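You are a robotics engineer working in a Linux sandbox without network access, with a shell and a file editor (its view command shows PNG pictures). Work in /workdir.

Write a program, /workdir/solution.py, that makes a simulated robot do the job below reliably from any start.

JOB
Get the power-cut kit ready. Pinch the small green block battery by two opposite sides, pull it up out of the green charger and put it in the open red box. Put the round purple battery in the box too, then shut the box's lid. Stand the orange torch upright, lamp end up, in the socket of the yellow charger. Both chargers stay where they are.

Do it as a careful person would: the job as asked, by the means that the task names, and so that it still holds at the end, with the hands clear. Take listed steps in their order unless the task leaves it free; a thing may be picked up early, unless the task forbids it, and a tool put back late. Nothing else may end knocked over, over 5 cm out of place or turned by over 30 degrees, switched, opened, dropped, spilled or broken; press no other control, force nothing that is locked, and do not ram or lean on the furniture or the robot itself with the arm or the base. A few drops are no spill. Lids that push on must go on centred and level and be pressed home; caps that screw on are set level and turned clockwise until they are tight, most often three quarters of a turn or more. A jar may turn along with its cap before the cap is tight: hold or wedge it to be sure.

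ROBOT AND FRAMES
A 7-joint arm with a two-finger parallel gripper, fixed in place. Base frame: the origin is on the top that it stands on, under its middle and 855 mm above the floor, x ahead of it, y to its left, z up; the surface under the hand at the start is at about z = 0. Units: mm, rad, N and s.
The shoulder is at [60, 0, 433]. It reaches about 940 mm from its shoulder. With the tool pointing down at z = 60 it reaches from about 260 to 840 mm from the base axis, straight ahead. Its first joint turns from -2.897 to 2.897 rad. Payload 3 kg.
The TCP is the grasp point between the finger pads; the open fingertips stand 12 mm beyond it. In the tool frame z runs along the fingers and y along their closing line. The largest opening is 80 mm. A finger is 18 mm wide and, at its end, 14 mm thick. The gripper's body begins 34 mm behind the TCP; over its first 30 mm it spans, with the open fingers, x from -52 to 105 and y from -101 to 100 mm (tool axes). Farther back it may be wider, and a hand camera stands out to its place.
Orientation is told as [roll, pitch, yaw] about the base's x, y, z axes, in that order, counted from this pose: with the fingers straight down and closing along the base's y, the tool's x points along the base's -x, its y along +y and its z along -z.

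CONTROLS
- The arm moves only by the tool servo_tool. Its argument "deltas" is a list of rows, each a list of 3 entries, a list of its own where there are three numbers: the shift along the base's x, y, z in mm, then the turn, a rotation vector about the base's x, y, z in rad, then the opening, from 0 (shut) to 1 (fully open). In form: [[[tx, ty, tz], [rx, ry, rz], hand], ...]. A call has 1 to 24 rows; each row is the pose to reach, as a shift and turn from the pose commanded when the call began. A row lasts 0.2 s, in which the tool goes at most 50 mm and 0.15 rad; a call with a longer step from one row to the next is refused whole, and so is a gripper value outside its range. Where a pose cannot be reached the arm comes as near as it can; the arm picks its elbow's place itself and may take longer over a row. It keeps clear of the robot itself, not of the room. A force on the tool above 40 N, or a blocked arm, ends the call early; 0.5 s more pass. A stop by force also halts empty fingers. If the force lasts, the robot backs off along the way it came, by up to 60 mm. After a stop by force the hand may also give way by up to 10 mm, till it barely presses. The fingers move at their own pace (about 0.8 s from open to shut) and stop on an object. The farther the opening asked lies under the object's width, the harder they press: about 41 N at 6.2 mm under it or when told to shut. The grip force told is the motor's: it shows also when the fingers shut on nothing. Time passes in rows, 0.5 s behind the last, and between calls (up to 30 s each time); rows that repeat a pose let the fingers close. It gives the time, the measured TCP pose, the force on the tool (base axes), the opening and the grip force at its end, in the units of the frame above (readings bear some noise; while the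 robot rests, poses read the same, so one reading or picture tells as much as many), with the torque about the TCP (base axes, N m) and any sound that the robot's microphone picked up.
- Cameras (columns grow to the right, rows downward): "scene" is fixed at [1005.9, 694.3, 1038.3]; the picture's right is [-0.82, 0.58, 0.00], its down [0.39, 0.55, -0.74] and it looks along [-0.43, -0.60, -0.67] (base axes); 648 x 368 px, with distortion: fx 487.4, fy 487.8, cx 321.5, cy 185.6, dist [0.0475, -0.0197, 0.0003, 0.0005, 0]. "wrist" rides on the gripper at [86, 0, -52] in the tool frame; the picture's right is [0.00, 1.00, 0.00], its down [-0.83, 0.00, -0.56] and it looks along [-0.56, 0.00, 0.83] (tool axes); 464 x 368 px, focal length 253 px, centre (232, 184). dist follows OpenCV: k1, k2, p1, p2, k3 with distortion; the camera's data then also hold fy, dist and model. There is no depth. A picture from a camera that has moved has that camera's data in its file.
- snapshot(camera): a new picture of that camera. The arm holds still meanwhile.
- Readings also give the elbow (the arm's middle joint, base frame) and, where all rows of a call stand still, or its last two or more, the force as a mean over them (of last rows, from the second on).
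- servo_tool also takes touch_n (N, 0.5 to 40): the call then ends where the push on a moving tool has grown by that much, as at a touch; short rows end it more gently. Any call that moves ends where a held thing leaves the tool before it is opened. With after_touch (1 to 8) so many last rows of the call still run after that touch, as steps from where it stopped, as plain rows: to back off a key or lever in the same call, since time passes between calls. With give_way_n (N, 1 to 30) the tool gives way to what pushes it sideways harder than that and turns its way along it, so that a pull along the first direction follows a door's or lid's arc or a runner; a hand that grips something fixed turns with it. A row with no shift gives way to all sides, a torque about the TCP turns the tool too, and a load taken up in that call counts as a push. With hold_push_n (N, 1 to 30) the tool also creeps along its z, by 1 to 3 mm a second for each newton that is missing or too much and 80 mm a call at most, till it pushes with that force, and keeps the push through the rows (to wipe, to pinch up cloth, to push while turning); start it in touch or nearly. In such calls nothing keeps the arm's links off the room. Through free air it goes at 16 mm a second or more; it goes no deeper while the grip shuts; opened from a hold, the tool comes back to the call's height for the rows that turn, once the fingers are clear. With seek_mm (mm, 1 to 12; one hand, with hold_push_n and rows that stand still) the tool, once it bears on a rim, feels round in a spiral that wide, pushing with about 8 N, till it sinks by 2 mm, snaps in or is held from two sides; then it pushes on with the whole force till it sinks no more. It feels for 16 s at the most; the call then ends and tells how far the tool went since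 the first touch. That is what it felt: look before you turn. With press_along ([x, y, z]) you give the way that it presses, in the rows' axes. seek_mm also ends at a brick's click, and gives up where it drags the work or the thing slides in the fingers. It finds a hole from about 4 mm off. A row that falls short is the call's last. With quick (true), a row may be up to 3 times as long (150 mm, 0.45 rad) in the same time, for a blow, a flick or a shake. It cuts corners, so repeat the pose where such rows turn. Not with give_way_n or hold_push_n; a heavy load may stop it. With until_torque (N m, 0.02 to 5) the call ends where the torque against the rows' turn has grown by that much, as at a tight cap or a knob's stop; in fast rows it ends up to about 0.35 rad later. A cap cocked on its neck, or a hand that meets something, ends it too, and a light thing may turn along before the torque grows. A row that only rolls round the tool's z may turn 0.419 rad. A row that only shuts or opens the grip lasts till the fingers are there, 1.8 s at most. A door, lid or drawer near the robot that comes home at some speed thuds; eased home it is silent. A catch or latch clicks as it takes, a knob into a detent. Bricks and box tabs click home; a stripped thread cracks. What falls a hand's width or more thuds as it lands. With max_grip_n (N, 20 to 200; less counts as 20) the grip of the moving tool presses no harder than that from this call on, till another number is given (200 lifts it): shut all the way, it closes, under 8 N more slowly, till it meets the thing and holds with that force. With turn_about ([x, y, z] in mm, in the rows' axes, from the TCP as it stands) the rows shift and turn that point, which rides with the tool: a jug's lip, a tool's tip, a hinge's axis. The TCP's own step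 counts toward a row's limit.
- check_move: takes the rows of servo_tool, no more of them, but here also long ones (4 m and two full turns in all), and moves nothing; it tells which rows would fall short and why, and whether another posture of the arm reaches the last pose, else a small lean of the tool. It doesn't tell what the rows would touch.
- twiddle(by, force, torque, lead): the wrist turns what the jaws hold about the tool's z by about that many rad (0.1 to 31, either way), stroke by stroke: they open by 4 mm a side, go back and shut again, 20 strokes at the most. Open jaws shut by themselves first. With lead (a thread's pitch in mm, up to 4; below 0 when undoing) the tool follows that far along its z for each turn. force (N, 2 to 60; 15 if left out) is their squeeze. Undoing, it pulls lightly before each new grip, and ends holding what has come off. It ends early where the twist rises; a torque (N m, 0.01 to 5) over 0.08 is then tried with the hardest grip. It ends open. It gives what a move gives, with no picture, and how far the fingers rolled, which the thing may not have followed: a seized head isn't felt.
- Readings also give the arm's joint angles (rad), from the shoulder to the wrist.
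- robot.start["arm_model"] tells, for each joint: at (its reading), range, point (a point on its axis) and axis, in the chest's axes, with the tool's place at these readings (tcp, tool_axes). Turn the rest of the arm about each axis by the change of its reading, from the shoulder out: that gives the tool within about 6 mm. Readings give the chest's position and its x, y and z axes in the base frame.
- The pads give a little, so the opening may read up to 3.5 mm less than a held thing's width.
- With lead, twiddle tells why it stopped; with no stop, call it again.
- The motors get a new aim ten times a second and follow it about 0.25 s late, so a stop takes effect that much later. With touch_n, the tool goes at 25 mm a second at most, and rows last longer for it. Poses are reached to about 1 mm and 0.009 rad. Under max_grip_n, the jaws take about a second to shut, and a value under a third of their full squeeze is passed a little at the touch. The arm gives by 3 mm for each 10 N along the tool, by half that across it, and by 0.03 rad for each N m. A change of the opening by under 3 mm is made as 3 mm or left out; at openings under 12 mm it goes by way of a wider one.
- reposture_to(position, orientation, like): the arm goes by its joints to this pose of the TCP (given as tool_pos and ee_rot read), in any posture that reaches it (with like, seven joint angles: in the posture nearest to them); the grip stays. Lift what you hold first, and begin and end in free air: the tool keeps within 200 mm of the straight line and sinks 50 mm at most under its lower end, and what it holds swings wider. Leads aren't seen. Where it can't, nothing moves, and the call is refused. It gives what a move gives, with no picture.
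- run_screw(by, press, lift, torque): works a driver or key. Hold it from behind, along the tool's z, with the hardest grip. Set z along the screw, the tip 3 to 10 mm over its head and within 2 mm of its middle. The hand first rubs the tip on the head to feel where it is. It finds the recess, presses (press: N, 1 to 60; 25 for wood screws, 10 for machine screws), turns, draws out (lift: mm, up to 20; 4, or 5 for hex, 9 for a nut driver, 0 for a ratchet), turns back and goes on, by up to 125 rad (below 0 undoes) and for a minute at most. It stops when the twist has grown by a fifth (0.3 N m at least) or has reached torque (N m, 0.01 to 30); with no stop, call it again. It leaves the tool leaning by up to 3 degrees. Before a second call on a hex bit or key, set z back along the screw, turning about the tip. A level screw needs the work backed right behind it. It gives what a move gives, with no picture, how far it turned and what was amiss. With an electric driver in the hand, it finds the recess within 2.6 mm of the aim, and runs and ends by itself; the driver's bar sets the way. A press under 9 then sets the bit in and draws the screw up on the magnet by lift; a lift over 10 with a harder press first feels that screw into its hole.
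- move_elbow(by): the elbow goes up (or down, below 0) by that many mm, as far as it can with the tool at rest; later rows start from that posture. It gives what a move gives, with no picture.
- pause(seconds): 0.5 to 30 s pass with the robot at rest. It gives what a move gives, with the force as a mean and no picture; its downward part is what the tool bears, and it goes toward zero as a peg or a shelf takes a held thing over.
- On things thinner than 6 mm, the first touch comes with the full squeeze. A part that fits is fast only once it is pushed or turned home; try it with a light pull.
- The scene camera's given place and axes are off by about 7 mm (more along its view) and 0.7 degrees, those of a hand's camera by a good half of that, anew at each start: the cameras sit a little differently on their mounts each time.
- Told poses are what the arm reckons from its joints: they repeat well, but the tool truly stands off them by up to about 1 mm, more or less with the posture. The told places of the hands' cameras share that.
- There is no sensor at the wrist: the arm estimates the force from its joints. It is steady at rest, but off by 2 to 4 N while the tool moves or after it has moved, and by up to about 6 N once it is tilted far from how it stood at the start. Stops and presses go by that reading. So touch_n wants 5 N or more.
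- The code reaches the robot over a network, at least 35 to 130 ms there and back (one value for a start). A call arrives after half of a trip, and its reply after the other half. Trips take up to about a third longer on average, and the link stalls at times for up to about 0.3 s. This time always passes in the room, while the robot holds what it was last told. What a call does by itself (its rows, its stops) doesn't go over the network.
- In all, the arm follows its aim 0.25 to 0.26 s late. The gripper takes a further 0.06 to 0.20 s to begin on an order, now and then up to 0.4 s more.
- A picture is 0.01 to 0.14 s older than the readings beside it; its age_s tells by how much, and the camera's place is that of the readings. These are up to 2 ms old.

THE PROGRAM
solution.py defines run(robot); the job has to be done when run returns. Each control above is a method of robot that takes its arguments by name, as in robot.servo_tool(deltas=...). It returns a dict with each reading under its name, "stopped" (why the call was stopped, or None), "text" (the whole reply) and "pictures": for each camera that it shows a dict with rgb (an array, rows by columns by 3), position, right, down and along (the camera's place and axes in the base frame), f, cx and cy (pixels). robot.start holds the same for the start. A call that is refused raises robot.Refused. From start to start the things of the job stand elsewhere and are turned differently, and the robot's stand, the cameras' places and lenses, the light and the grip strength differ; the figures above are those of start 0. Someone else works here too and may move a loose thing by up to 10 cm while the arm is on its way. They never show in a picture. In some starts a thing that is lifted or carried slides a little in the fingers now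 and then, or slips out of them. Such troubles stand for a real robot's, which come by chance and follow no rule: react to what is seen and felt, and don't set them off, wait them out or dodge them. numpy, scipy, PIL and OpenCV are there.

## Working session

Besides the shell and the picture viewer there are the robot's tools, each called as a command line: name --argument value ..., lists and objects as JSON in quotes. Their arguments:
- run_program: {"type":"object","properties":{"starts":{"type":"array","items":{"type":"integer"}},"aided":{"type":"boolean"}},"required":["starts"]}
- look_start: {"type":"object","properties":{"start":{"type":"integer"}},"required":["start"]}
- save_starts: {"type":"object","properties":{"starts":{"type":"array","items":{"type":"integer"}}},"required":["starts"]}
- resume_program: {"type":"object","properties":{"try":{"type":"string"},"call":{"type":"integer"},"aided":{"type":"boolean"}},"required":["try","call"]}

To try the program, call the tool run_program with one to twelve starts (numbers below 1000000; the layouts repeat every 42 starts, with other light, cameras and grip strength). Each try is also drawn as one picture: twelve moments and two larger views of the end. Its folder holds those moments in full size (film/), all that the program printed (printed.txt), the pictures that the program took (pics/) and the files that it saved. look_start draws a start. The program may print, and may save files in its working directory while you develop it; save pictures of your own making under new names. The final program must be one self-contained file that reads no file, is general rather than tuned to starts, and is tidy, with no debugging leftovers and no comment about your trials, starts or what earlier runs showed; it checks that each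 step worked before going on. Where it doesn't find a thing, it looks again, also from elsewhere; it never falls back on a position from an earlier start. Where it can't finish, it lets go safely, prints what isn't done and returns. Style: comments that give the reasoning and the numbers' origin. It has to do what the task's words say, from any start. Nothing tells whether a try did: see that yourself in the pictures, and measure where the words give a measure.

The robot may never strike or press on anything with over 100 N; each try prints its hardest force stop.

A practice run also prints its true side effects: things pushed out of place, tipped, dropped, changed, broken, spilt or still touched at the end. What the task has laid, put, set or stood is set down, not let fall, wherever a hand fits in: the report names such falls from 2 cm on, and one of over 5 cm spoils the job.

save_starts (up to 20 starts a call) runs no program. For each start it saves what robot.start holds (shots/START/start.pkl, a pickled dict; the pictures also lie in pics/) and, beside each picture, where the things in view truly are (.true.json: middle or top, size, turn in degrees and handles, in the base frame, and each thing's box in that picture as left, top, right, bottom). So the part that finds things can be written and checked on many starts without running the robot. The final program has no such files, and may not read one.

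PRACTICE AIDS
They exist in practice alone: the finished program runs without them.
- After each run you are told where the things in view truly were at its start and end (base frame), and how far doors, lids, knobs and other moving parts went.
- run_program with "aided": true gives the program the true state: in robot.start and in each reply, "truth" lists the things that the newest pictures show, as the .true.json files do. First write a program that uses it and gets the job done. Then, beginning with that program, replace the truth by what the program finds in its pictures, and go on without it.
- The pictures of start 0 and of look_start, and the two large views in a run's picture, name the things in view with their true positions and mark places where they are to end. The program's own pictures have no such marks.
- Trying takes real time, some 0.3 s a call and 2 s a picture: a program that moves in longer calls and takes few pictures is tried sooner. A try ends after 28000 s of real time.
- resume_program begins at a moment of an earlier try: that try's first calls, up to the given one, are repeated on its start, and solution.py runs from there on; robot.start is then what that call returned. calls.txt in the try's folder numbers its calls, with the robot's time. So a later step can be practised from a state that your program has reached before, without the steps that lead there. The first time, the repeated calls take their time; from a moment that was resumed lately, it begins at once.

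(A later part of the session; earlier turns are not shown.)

```bash
cd /workdir; ls; cat build.sh; wc -l src/*
```

```text
build.sh
dev
pics
runs
shots
solution.py
src
src_neck
src_v1
src_v2
src_v3
src_v4
src_v5
start0
#!/bin/sh
# dev only: concatenates the parts; "./build.sh dev" appends the practice hooks
cd /workdir
cat src/p0_head.py src/p1_shapes.py src/p2_vision.py src/p3_arm.py src/p4_world.py src/p5_job.py > dev/prog.py
if [ "$1" = dev ]; then cat dev/prog.py dev/hooks.py $2 > solution.py; elif [ "$1" = final ]; then cp dev/prog.py solution.py; fi
   46 src/p0_head.py
  207 src/p1_shapes.py
  314 src/p2_vision.py
  459 src/p3_arm.py
  188 src/p4_world.py
  569 src/p5_job.py
 1783 total
```

```bash
cd /workdir; cat src/p0_head.py src/p1_shapes.py
```

```text
"""Get the power-cut kit ready: both batteries into the box, lid shut, torch into its charger.

Each thing is found by fitting its known shape to its coloured outline in the pictures. Every move
is first traced with a model of the arm against the things and the room, since the arm does not
keep clear of them by itself. Each step looks, acts and checks, and begins anew if the check fails.

Lengths are in mm, angles in rad. A tool pose is (x, y, z, roll, pitch, yaw) as the robot reads it,
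with the yaw unwrapped, so that a straight line between two poses respects the last joint's range.
"""
import itertools

import cv2
import numpy as np
from scipy.ndimage import map_coordinates
from scipy.spatial.transform import Rotation

PI = np.pi
UP = np.array([0.0, 0.0, 1.0])


def turn(axis, angle):
    """Rotation matrix about axis 0, 1 or 2; an array of angles gives an array of matrices."""
    cos, sin = np.cos(angle), np.sin(angle)
    i, j = (axis + 1) % 3, (axis + 2) % 3
    matrix = np.zeros(np.shape(angle) + (3, 3))
    matrix[..., axis, axis] = 1
    matrix[..., i, i] = matrix[..., j, j] = cos
    matrix[..., j, i], matrix[..., i, j] = sin, -sin
    return matrix


def heading(angle):
    return np.array([np.cos(angle), np.sin(angle), 0.0])


def wrap(angle):
    return (angle + PI) % (2 * PI) - PI


def placed(points, x, y, yaw, z=0.0):
    return np.asarray(points, float) @ turn(2, yaw).T + [x, y, z]


def local(points, x, y, yaw):
    return (np.asarray(points, float) - [x, y, 0]) @ turn(2, yaw)


# ------------------------------------------------------------------------------------ shapes
# Sizes are measured on the things in close-up pictures, and by touch.

BOX_FLOOR = 4.5            # top of the box's floor
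HINGE = np.array([0.0, 71.0, 45.0])  # in the box's frame: x along the hinge, y toward it
LID_TOP = 30.0             # the lid's outer face above the hinge; shut, it lies at z = 75
SOCKET_FLOOR = 13.0        # of both chargers
SOCKET_RIM = 34.0
CHARGER_SPACING = 240.0    # from the green charger's slot to the yellow one's socket
FULL_OPENING = 80.0
LOST = 100.0               # the doubt of a thing that has been moved or has fallen


def lathe(*profile):
    """Corner points of a body of revolution about z, from (radius, z) pairs."""
    angles = np.arange(24) * PI / 12
    return np.vstack([np.c_[r * np.cos(angles), r * np.sin(angles), np.full(24, z)]
                      for r, z in profile])


def slab(half_x, y0, y1, corner, *levels):
    """Corner points of a block with round corners, from (z, inset) pairs."""
    centres = [(half_x - corner, y1 - corner), (corner - half_x, y1 - corner),
               (corner - half_x, y0 + corner), (half_x - corner, y0 + corner)]
    return np.array([np.array([x, y, z]) + (corner - inset) * heading((k + step / 4) * PI / 2)
                     for k, (x, y) in enumerate(centres)
                     for z, inset in levels for step in range(5)])


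class Solid:
    """An obstacle: the box from `low` to `high`, its x-y section grown by `radius`."""

    def __init__(self, name, low, high, radius=0.0, margin=6.0):
        self.name, self.radius, self.margin = name, radius, margin
        self.centre, self.half = np.add(high, low) / 2, np.subtract(high, low) / 2
        self.axes = np.eye(3)

    def moved(self, axes, shift, doubt=0.0):
        """The solid turned and shifted, and grown by a doubt of its place on the table."""
        half = self.half + doubt * np.linalg.norm((axes @ self.axes)[:2], axis=0)
        solid = Solid(self.name, -half, half, self.radius, self.margin)
        solid.centre, solid.axes = axes @ self.centre + shift, axes @ self.axes
        return solid


class Shape:
    """A thing in its own frame: convex parts of its colour, solids to keep clear of, parts of the
    colour `trim` that may cover the former, and balls (z, radius) that enclose it when carried."""

    def __init__(self, colour, parts, solids, trim=None, covers=(), balls=()):
        self.colour, self.parts, self.solids = colour, parts, solids
        self.trim, self.covers, self.balls = trim, covers, balls


class Stance:
    """A way for a shape to rest: tipped by `axes` and shifted by `shift`. `turns` is how many yaws
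    are tried to find it, 0 where yaw makes no difference. `grips` lists how it can be pinched."""

    def __init__(self, name, shape, turns, axes=np.eye(3), shift=(0, 0, 0), grips=()):
        self.name, self.shape, self.turns, self.grips = name, shape, turns, grips
        self.axes, self.shift = axes, np.array(shift, float)


class Grip:
    """A pinch across `width`. The hand may be turned by any of `yaws` from the thing's yaw, lean by
    any of `pitches` and `rolls`, and be set off by any of `alongs` across the closing line, all
    best first; with `flip` it may also stand in these places turned half round.

    The thing's top is at `top`, and stands out by `reach` toward the side that the hand leans to.
    The pads' middle may go `depth` under the top, and still holds if the thing sinks by `play`."""

    def __init__(self, width, top, reach, yaws, pitches=(0.3, 0.5, 0, -0.3, 0.7, -0.45, 0.85),
                 alongs=(0, -6, 6), rolls=(0,), flip=False, cost=0.0, depth=None, play=0):
        self.width, self.top, self.reach = width, top, reach
        self.depth, self.play = depth or top / 2, play
        # 9 mm to spare at each side; the torch is easily tipped and gets all there is.
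        self.opening = min(width + (18 if width < 50 else 28), FULL_OPENING)
        self.options, self.costs = [], []
        for yaw, roll, pitch, along in itertools.product(yaws, rolls, pitches, alongs):
            for sign in (1, -1)[:1 + flip]:
                self.options.append((yaw + PI * (sign < 0), sign * roll, sign * pitch, sign * along))
                self.costs.append(cost + 0.4 * pitches.index(pitch) + 2 * (along != alongs[0])
                                  + 3 * (roll != 0))


class Thing:
    """A thing as last seen: its stance and place, the level it rests on and the place's doubt."""

    def __init__(self, stance, x, y, yaw, floor=0.0, doubt=2.0):
        self.stance, self.shape = stance, stance.shape
        self.x, self.y, self.yaw, self.floor, self.doubt = x, y, yaw, floor, doubt
        self.place = np.array([x, y, floor])
        self.axes = turn(2, yaw) @ stance.axes
        self.origin = placed(stance.shift, x, y, yaw, floor)

    def at(self, point):
        """A point of the thing's level frame, in the base frame."""
        return placed(point, self.x, self.y, self.yaw, self.floor)

    def lost(self):
        return Thing(self.stance, self.x, self.y, self.yaw, self.floor, LOST)

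    def parts(self):
        return [part @ self.axes.T + self.origin for part in self.shape.parts]

    def covers(self):
        return [part @ self.axes.T + self.origin for part in self.shape.covers]

    def solids(self):
        return [solid.moved(self.axes, self.origin, self.doubt) for solid in self.shape.solids]


def box_shape(lid_angle):
    """The lunch box, 210 x 138 x 43, with its lid open by that angle. Both halves are hollow."""
    def walls(name, y, z0, z1, margin):
        return [Solid(name, (x0, y + y0, z0), (x1, y + y1, z1), margin=margin)
                for x0, x1, y0, y1 in ((-105, 105, -71, -65), (-105, 105, 65, 69),
                                       (-105, -101, -69, 69), (101, 105, -69, 69))]

    swing = turn(0, -lid_angle)
    lid = slab(105, -140, -2, 25, (2, 0), (21, 1), (LID_TOP, 12)) @ swing.T + HINGE
    lid_solids = walls("lid", -71, 0, LID_TOP - 4, 5)
    lid_solids.append(Solid("lid", (-97, -132, 22), (97, -10, LID_TOP), margin=5))
    return Shape("red", [slab(105, -69, 69, 25, (0, 6), (43, 0)), lid],
                 walls("box", 0, 0, 43, 2) + [solid.moved(swing, HINGE) for solid in lid_solids])


def charger_shape(colour, half_x, half_y, extra=()):
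    """A socket round the origin and, toward +y and away from the wall, a lower panel with lamps."""
    socket = slab(half_x, -half_y, half_y, 1.5, (0, 0), (SOCKET_RIM, 0))
    panel = slab(29.4, half_y + 1, half_y + 34.3, 2.5, (0, 0), (21.2, 0))
    return Shape(colour, [socket, panel, *extra],
                 [Solid(colour, part.min(0), part.max(0)) for part in (socket, panel)])


BLOCK = Shape("green", [slab(13, -8.5, 8.5, 1.5, (-24.5, 0), (21, 0))],
              [Solid("block", (-13, -8.5, -24.5), (13, 8.5, 24.5), margin=1)],
              balls=[(-13, 18), (10, 18)])
CELL = Shape("purple", [lathe((16.4, -29.5), (16.4, 12.6))],
             [Solid("cell", (0, 0, -29.5), (0, 0, 29.5), 16, margin=2)],
             "silver", [lathe((16.4, 12.6), (16.4, 28))], [(-16, 19), (0, 18), (16, 19)])
TORCH = Shape("orange", [lathe((15, 0), (17, 2), (17, 127))],
              [Solid("torch", (0, 0, 0), (0, 0, 124), 17, margin=8),
               Solid("torch", (0, 0, 124), (0, 0, 172), 26, margin=8)],
              "black", [lathe((17, 127), (26, 151), (26, 172))],
              [(11, 19), (38, 19), (66, 19), (94, 19), (122, 22), (152, 30)])
LAMPS = {"green": [(-6.9, 33.4, 23.4), (6.9, 33.4, 23.4)],
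         "yellow": [(-6.9, 41.7, 23.4), (6.9, 41.7, 23.4)]}

# The room, from the green charger's slot: x toward the yellow charger, y away from the wall.
ROOM = Stance("fixed", Shape(None, [], [
    Solid("cabinet", (-432, -190, 335), (32, -8, 620)),
    *[Solid("cabinet", (x - 11, -8, 364), (x + 11, 16, 590))  # the drawers' knobs
      for x in (-31, -144, -257, -370)],
    Solid("wall", (-900, -400, 0), (900, -190, 1200)),
    Solid("plugs", (-105, -190, 0), (-55, -147, 150)),
    Solid("plugs", (135, -190, 0), (185, -147, 150)),
    Solid("iron", (-600, -190, 0), (-330, 20, 150))]), 0)
TABLE_LOW, TABLE_HIGH = np.array([-330, -175]), np.array([355, 380])
# What is known in the base frame: the table's top, and the robot's stand, pole and column.
STAND = [Solid("table", (-1500, -1500, -100), (1500, 1500, 0), margin=4),
         Solid("stand", (-200, -160, 0), (150, 160, 100)),
         Solid("stand", (-165, 135, 0), (-165, 135, 1500), 28),
         Solid("stand", (60, 0, 0), (60, 0, 300), 100, margin=0)]

ALL_ROUND = np.arange(24) * PI / 12
ALONG, ACROSS = (0, PI), (PI / 2, -PI / 2)  # the hand's x axis against the thing's
LAID = turn(1, PI / 2)                      # the own z axis along x
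BLOCK_UP = Stance("standing", BLOCK, 4, shift=(0, 0, 24.5),
                  grips=[Grip(26, 49, 8.5, ACROSS, alongs=(0, -4, 4), play=20),
                         Grip(17, 49, 13, ALONG, cost=0.3, play=20)])
# It is held by the upper 21 mm of its head, which are straight. With the hand about upright, the
# hand's camera sees the whole torch and the socket under it.
TORCH_UP = Stance("standing", TORCH, 0, grips=[
    Grip(52, 172, 26, ALL_ROUND, (-0.15, 0.1, -0.35, -0.55, 0.35, -0.7, -0.85, 0.7), [0],
         depth=20, play=32)])
# Lying, the torch rests on its foot and its head's rim, 10 mm wider and 151 mm farther along. With
# the first grip it is swung upright; the others serve to lay it down where the arm can do that.
TORCH_TILT = PI / 2 - 10 / 151
RIGHTING = Grip(52, 52, 86, [0], (0.85, 0.65, 0.45, 0.25, 0.1), [72], play=26)
TORCH_DOWN = Stance("lying", TORCH, 16, turn(1, TORCH_TILT), (-86, 0, 16), [
    RIGHTING, Grip(34, 38, 86, [PI], [0], (10, 40, 65), (0, -0.25, 0.25), flip=True, cost=20),
    Grip(34, 36, 86, [PI], (0.3, 0.6, 0.85), [65], flip=True, cost=24),
    Grip(52, 52, 86, [0], (0.25, 0.55, 0.85), [72], flip=True, cost=24)])
GREEN_EMPTY = Stance("empty", charger_shape("green", 24.2, 19.2), 8)
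GREEN_LOADED = Stance("loaded", charger_shape("green", 24.2, 19.2, [
    BLOCK.parts[0] + (24.5 + SOCKET_FLOOR) * UP]), 8)
BOX_DOWN = Stance("down", box_shape(0), 16)
STANCES = {
    "green": [GREEN_LOADED],
    "yellow": [Stance("empty", charger_shape("yellow", 28.2, 28.7), 8)],
    # The lid's weight holds it open down to about 72 degrees; below that it swings shut.
    "box": [Stance("open", box_shape(np.radians(105)), 16), BOX_DOWN,
            Stance("raised", box_shape(np.radians(85)), 16)],
    "block": [BLOCK_UP,
              Stance("flat", BLOCK, 6, LAID @ turn(2, PI / 2), (0, 0, 8.5),
                     [Grip(26, 17, 24.5, ALONG), Grip(49, 17, 13, ACROSS, cost=1)]),
              Stance("on edge", BLOCK, 6, LAID, (0, 0, 13),
                     [Grip(17, 26, 24.5, ALONG), Grip(49, 26, 8.5, ACROSS, cost=1)])],
    "cell": [Stance("lying", CELL, 12, LAID, (0, 0, 16),
                    [Grip(32, 32, 29.5, ALONG, alongs=(0, -14, 14)),
                     Grip(59, 32, 16, ACROSS, cost=3)]),
             *[Stance("standing", CELL, 0, axes, (0, 0, 29.5), [Grip(32, 59, 16, ALL_ROUND[::2], alongs=[0])])
               for axes in (np.eye(3), turn(0, PI))]],
    "torch": [TORCH_UP, TORCH_DOWN],
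}
```

```bash
cd /workdir; cat src/p2_vision.py
```

```text
# ---------------------------------------------------------------------------------- pictures

def colour_masks(rgb):
    """Masks by hue (degrees), saturation and value. The wood has hue 24..30 and saturation under
    0.8. Orange and yellow both redden in shade, so the line between them goes with the value."""
    hsv = cv2.cvtColor(cv2.GaussianBlur(rgb.astype(np.float32) / 255, (0, 0), 0.7),
                       cv2.COLOR_RGB2HSV)
    hue, sat, val = (hsv[..., 0] + 120) % 360 - 120, hsv[..., 1], hsv[..., 2]
    below_yellow = hue < 14 + 17 * val
    masks = {
        "red": (hue > -9) & (hue < 9.5) & (sat > 0.42) & (val > 0.03),
        "orange": (hue > 8) & below_yellow & (sat > 0.79) & (val > 0.2)
                  & ((hue < 22) | (val > 0.6)),
        "yellow": ~below_yellow & (hue < 58) & (val > 0.22)
                  & ((sat > 0.9) | ((hue > 35) & (sat > 0.6))),
        "purple": (hue > -85) & (hue < -9) & (sat > 0.28) & (val > 0.04),
        "green": (hue > 70) & (hue < 150) & (sat > 0.25) & (val > 0.035),
        "silver": (sat < 0.36) & (val > 0.12),
        "black": (sat < 0.36) | (val < 0.12),
        "wood": (hue > 19) & (hue < 36) & (sat > 0.45) & (sat < 0.79) & (val > 0.12),
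    }
    # The torch's shaded foot reads as red: a warm patch that is mostly orange is all orange.
    warm = masks["red"] | masks["orange"]
    count, labels = cv2.connectedComponents(warm.astype(np.uint8))
    orange = np.bincount(labels[masks["orange"]], minlength=count) > np.bincount(labels.ravel()) / 2
    masks["orange"] |= orange[labels]
    masks["red"] &= ~orange[labels]
    speck = np.ones((3, 3), np.uint8)
    return {name: cv2.morphologyEx(mask.astype(np.uint8), cv2.MORPH_OPEN, speck)
            for name, mask in masks.items()}


class View:
    """A picture and its camera. `mount` is the camera's error on its mount: a shift and a rotation
    vector in the camera's own axes, shared by all pictures of that camera."""

    def __init__(self, picture, mount, doubt):
        self.mount, self.doubt = mount, doubt
        self.focal = np.array([picture["f"], picture.get("fy", picture["f"])])
        self.centre = np.array([picture["cx"], picture["cy"]]) - 0.5  # to pixel indices
        self.rgb = np.ascontiguousarray(picture["rgb"])
        if "dist" in picture:
            lens = np.array([[self.focal[0], 0, self.centre[0]],
                             [0, self.focal[1], self.centre[1]], [0, 0, 1]])
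            self.rgb = cv2.undistort(self.rgb, lens, np.asarray(picture["dist"], float))
        self.size = np.array(self.rgb.shape[1::-1])
        self.told_place = np.asarray(picture["position"], float)
        self.told_axes = np.array([picture["right"], picture["down"], picture["along"]], float).T
        self.masks = colour_masks(self.rgb)
        self.open = np.ones(self.rgb.shape[:2], np.uint8)  # where nothing of the robot is in front

    def hide(self, parts):
        """Leaves out of account what these convex parts cover."""
        self.open &= 1 - self.paint(parts)
        self.masks = {colour: mask & self.open for colour, mask in self.masks.items()}

    def frame(self):
        return (self.told_place + self.told_axes @ self.mount[:3],
                self.told_axes @ cv2.Rodrigues(self.mount[3:])[0])

    def project(self, points):
        place, axes = self.frame()
        seen = (np.asarray(points, float) - place) @ axes
        return self.centre + self.focal * seen[..., :2] / np.maximum(seen[..., 2:], 10)

    def on_level(self, pixel, z):
        """Where a pixel's ray meets the level z, or None if it does not point down."""
        place, axes = self.frame()
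        ray = axes @ np.append((np.asarray(pixel) - self.centre) / self.focal, 1)
        return place + ray * (z - place[2]) / ray[2] if ray[2] < -0.1 else None

    def shows(self, pixels, border=3):
        return ((pixels >= border) & (pixels < self.size - 1 - border)).all(-1)

    def blobs(self, colour, without=()):
        """The patches of a colour outside the parts `without`, largest first. A gap of a few
        pixels, as a highlight makes, does not split a patch."""
        gap = np.ones((5, 5), np.uint8)
        mask = self.masks[colour] & (1 - cv2.dilate(self.paint(without), gap))
        count, labels = cv2.connectedComponents(cv2.dilate(mask, gap))
        areas = np.bincount(labels[mask > 0], minlength=count)
        return [((labels == k) & (mask > 0)).astype(np.uint8)
                for k in np.argsort(-areas)[:25] if areas[k] >= 20]

    def outline(self, blob, most=160):
        """Points of a blob's outer edge, each moved along its normal to where the colour is half
        way from inside to outside, which is good to a fraction of a pixel."""
        blob = cv2.morphologyEx(blob, cv2.MORPH_CLOSE, np.ones((3, 3), np.uint8))
        edge = np.vstack(cv2.findContours(blob, cv2.RETR_EXTERNAL, cv2.CHAIN_APPROX_NONE)[0])[:, 0]
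        clear = cv2.erode(self.open, np.ones((7, 7), np.uint8))[edge[:, 1], edge[:, 0]] > 0
        edge = edge[self.shows(edge) & clear]
        edge = edge[::len(edge) // most + 1]
        soft = cv2.GaussianBlur(blob.astype(np.float32), (0, 0), 1.5)
        x, y = edge.T
        out = np.stack([soft[y, x - 1] - soft[y, x + 1], soft[y - 1, x] - soft[y + 1, x]], 1)
        out /= np.linalg.norm(out, axis=1, keepdims=True) + 1e-9
        across = edge[:, None] + out[:, None] * np.linspace(-2, 3, 11)[:, None]
        colours = np.stack([map_coordinates(self.rgb[..., k], [across[..., 1], across[..., 0]],
                                            float, order=1, mode="nearest") for k in range(3)], -1)
        step = colours[:, :1] - colours[:, -1:]
        inside = ((colours - colours[:, -1:]) * step).sum(-1) / ((step ** 2).sum(-1) + 1)
        return edge + out * (-2.25 + 0.5 * np.clip(inside, 0, 1).sum(1))[:, None]

    def hull(self, points):
        """The outline of a convex part, cut off at 10 mm before the camera."""
        place, axes = self.frame()
        depth = (points - place) @ axes[:, 2] - 10
        if depth.max() <= 0:
            return np.array([(-9e3, 0), (-8e3, 0), (-8e3, 1e3)])
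        if depth.min() < 0:
            front, back = depth > 0, depth <= 0
            share = (depth[front, None] / (depth[front, None] - depth[back]))[..., None]
            cuts = (1 - share) * points[front, None] + share * points[back]
            points = np.vstack([points[front], *cuts])
        pixels = self.project(points)
        return pixels[cv2.convexHull(pixels.astype(np.float32), returnPoints=False)[:, 0]]

    def distance(self, pixels, parts):
        """Signed distance in px from pixels to the silhouette of convex parts, below 0 inside."""
        nearest = np.full(len(pixels), 1e3)
        for part in parts:
            hull = self.hull(part)
            side = np.roll(hull, -1, 0) - hull
            out = side[:, ::-1] * [1, -1] / (np.linalg.norm(side, axis=1, keepdims=True) + 1e-9)
            nearest = np.minimum(nearest, (pixels @ out.T - (hull * out).sum(1)).max(1))
        return nearest

    def paint(self, parts):
        mask = np.zeros(self.rgb.shape[:2], np.uint8)
        for part in parts:
            corners = np.clip(self.hull(part), -2e4, 2e4)
            cv2.fillConvexPoly(mask, np.round(corners * 8).astype(np.int32), 1, shift=3)
        return mask

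    def hiding(self, parts, covers):
        """Those covers that lie before the coloured part."""
        place = self.frame()[0]
        return [cover for cover in covers if np.linalg.norm(cover.mean(0) - place)
                < np.linalg.norm(parts[0].mean(0) - place)]

    def misfit(self, edge, parts, covers):
        """How far outline points lie off what shows of the coloured parts, in px."""
        return np.maximum(self.distance(edge, parts),
                          -self.distance(edge, self.hiding(parts, covers)))

    def silhouette(self, thing):
        parts = thing.parts()
        return self.paint(parts) & self.open & (1 - self.paint(self.hiding(parts, thing.covers())))

    def span(self, length, thing):
        """How many pixels a length takes at a thing's place."""
        far = np.linalg.norm(thing.place + 20 * UP - self.told_place)
        return length * self.focal[0] / max(far, 60)

    def belies(self, thing):
        """Whether the picture shows that a thing is not at its place: the table shows there or,
        seen from close by, its colour goes on beyond its outline."""
        silhouette, colour = self.silhouette(thing), thing.shape.colour
        slack = self.span(thing.doubt + self.doubt, thing) + 1
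        core = cv2.distanceTransform(silhouette, cv2.DIST_L2, 3) > slack
        # A highlight on the thing, or the floor of its socket, may have the wood's colour.
        own = cv2.dilate(filled_in(self.masks[colour] & silhouette), np.ones((7, 7), np.uint8))
        wrong = np.count_nonzero(self.masks["wood"][core] > own[core])
        if self.span(1.2, thing) > 1 and colour != "green":
            beyond = grown(silhouette, 2 * slack) == 0
            wrong += sum(np.count_nonzero(blob[beyond]) for blob in self.blobs(colour)
                         if blob[core].any())
        return wrong > 0.06 * np.count_nonzero(core) + 12

    def lamps(self, name, charger):
        """Pixels of a charger's two lamps, which burn out to white in a green glow, or None."""
        expected = self.project(charger.at(LAMPS[name]))
        spacing = np.linalg.norm(expected[1] - expected[0])
        if spacing < 8 or not self.shows(expected, spacing).all():
            return None
        corner = np.maximum(expected.mean(0) - 2 * spacing, 0).astype(int)
        patch = self.rgb[corner[1]:, corner[0]:][:int(4 * spacing), :int(4 * spacing)].astype(float)
        white = np.clip(patch.min(2) - 90, 0, 90) * (patch[..., 1] >= patch[..., 0] - 5)
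        count, labels = cv2.connectedComponents((white > 0).astype(np.uint8))
        if count < 2:
            return None
        mass = np.bincount(labels.ravel(), white.ravel())
        rows, columns = np.nonzero((mass > 0.4 * mass.max())[labels])
        weight, pixels = white[rows, columns], np.c_[columns, rows] + corner
        side = (pixels - np.average(pixels, 0, weight)) @ (expected[1] - expected[0]) > 0
        if side.all() or not side.any():
            return None
        seen = np.array([np.average(pixels[half], 0, weight[half]) for half in (~side, side)])
        whole = np.linalg.norm(seen[1] - seen[0] - expected[1] + expected[0]) < 0.15 * spacing
        return seen if whole else None


def settle(misfit, guess, spread, scales=(8, 5, 3, 2, 1.4, 1, 0.8, 0.8)):
    """Robust least squares about a guess with the given spread. The scale of what still counts as
    an inlier shrinks from round to round; points inside a silhouette, which shade and things in
    front produce, are given up sooner than points outside."""
    guess, spread = np.asarray(guess, float), np.asarray(spread, float)
    change = np.zeros(len(guess))
    for scale in scales:
        values = guess + change * spread
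        off = misfit(values)
        slopes = np.stack([misfit(values + step) - off for step in np.diag(spread) / 200], 1) * 200
        weights = 1 / (1 + (off / np.where(off > 0, 1.5 * scale, scale)) ** 2)
        change -= np.linalg.solve((slopes.T * weights) @ slopes + np.eye(len(guess)),
                                  (slopes.T * weights) @ off + change)
    return guess + change * spread


def filled_in(mask):
    """A mask with its gaps and bays filled."""
    if not mask.any():
        return mask
    return cv2.fillConvexPoly(mask.copy(), cv2.convexHull(cv2.findNonZero(mask)), 1)


def grown(mask, pixels):
    return (cv2.distanceTransform(1 - mask, cv2.DIST_L2, 3) <= pixels).astype(np.uint8)


def overlap(blob, silhouette):
    """Shares of the blob that the silhouette explains, and of the silhouette that it fills."""
    common = np.count_nonzero(blob & silhouette)
    return common / np.count_nonzero(blob), common / max(np.count_nonzero(silhouette), 1)


def judge(view, blob, edge, thing):
    """How well a thing fits a blob, up to 1 and 0 for a poor fit, and the share of it that shows."""
    parts, covers, silhouette = thing.parts(), thing.covers(), view.silhouette(thing)
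    explained, filled = overlap(blob, silhouette)[0], overlap(filled_in(blob), silhouette)[1]
    if explained < 0.8 or filled < 0.5 or len(edge) < 8:
        return 0.0, 0.0
    # An outline point counts as on the edge within 1.5 px, and 0.7 mm more for the shape's error.
    slack = 1.5 + view.span(0.7, thing)
    on_edge = np.mean(np.abs(view.misfit(edge, parts, covers)) < slack)
    score = explained * filled ** 0.5 * on_edge * (on_edge > 0.45)
    # Only the silver or black end tells which way a round thing lies.
    end = (view.paint(covers) & view.open) > silhouette
    if end.any():
        score *= 0.6 + 0.4 * min(1.0, 2 * view.masks[thing.shape.trim][end].mean())
        score *= np.clip(2.2 - 3 * (view.masks["wood"] | view.masks["red"])[end].mean(), 0, 1)
    whole = np.vstack(parts + covers)
    area = cv2.contourArea(view.hull(whole).astype(np.float32)) + 1
    return score, filled * min(np.count_nonzero(view.paint([whole]) & view.open) / area, 1.0)


def fit(view, blob, guess, floor_at):
    """(score, share that shows, thing) for a thing fitted to a blob from a guess."""
    def misfit(values):
        thing = Thing(guess.stance, *values, floor)
        return view.misfit(edge, thing.parts(), thing.covers())

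    edge, floor, values = view.outline(blob), None, [guess.x, guess.y, guess.yaw]
    for _ in range(2):
        if floor != floor_at(values[:2]):
            floor = floor_at(values[:2])
            values = settle(misfit, values, [20, 20, 0.4])
    thing = Thing(guess.stance, *values[:2], values[2] if guess.stance.turns else 0.0, floor)
    score, share = judge(view, blob, edge, thing)
    # The camera's own doubt, a pixel's size at the thing, and more for what is hidden or cut off.
    thing.doubt = view.doubt + 1 / view.span(1, thing) + 30 * max(0.0, 0.75 - share)
    return score, share, thing


def guesses(view, blob, stance, possible):
    """(overlap, thing) for each yaw of a stance, set so that its silhouette centres on the blob."""
    level = np.vstack(Thing(stance, 0, 0, 0).parts())[:, 2].mean()
    spot = view.on_level(np.argwhere(blob).mean(0)[::-1], level)
    if spot is None:
        return
    for yaw in np.arange(max(stance.turns, 1)) * 2 * PI / max(stance.turns, 1):
        if stance.shape is BLOCK:
            yaw /= 2  # half a turn leaves it the same
        thing = Thing(stance, *spot[:2], yaw)
        if not possible(thing):
            continue
        for _ in range(2):
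            moments = cv2.moments(view.silhouette(thing), True)
            if not 0.5 < moments["m00"] / np.count_nonzero(blob) < 4:
                return
            drawn = view.on_level(np.array([moments["m10"], moments["m01"]]) / moments["m00"], level)
            if drawn is None:
                return
            thing = Thing(stance, *(thing.place + spot - drawn)[:2], yaw)
        yield np.prod(overlap(blob, view.silhouette(thing))), thing


def find(view, stances, known, possible, floor_at, without=()):
    """The best fit in a picture of a thing in any of its stances at a possible place, or None.

    A glimpse confirms a thing at its known place, a new place takes half of it in view, and a new
    stance most of it. A blob that its known place accounts for is not taken for anything else."""
    usual = known.stance if known else stances[0]
    best, best_score = None, 0.0
    for blob in view.blobs(usual.shape.colour, without):
        if known and overlap(blob, view.silhouette(known))[0] > 0.5:
            score, share, thing = fit(view, blob, known, floor_at)
            if score > 0.75 and share > (0.2 if known.doubt < LOST else 0.45):
                return thing
            if (1.1 * score > best_score and share > 0.2 and known.doubt < LOST
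                    and np.linalg.norm(thing.place - known.place) < thing.doubt + known.doubt):
                best, best_score = thing, 1.1 * score
            around = grown(view.silhouette(known), view.span(known.doubt, known))
            if known.doubt < 15 and overlap(blob, around)[0] > 0.95:
                continue
        tries = sorted((guess for stance in stances for guess in guesses(view, blob, stance, possible)),
                       key=lambda guess: -guess[0] - 0.1 * (guess[1].stance is usual))
        for guess in [guess for match, guess in tries[:6] if match > 0.25]:
            score, share, thing = fit(view, blob, guess, floor_at)
            framed = view.shows(view.project(np.vstack(thing.parts() + thing.covers()))).mean()
            score *= share > 0.45 if thing.stance is usual else 0.9 * (min(share, framed) > 0.7)
            if score > best_score and possible(thing):
                best, best_score = thing, score
    return best
```

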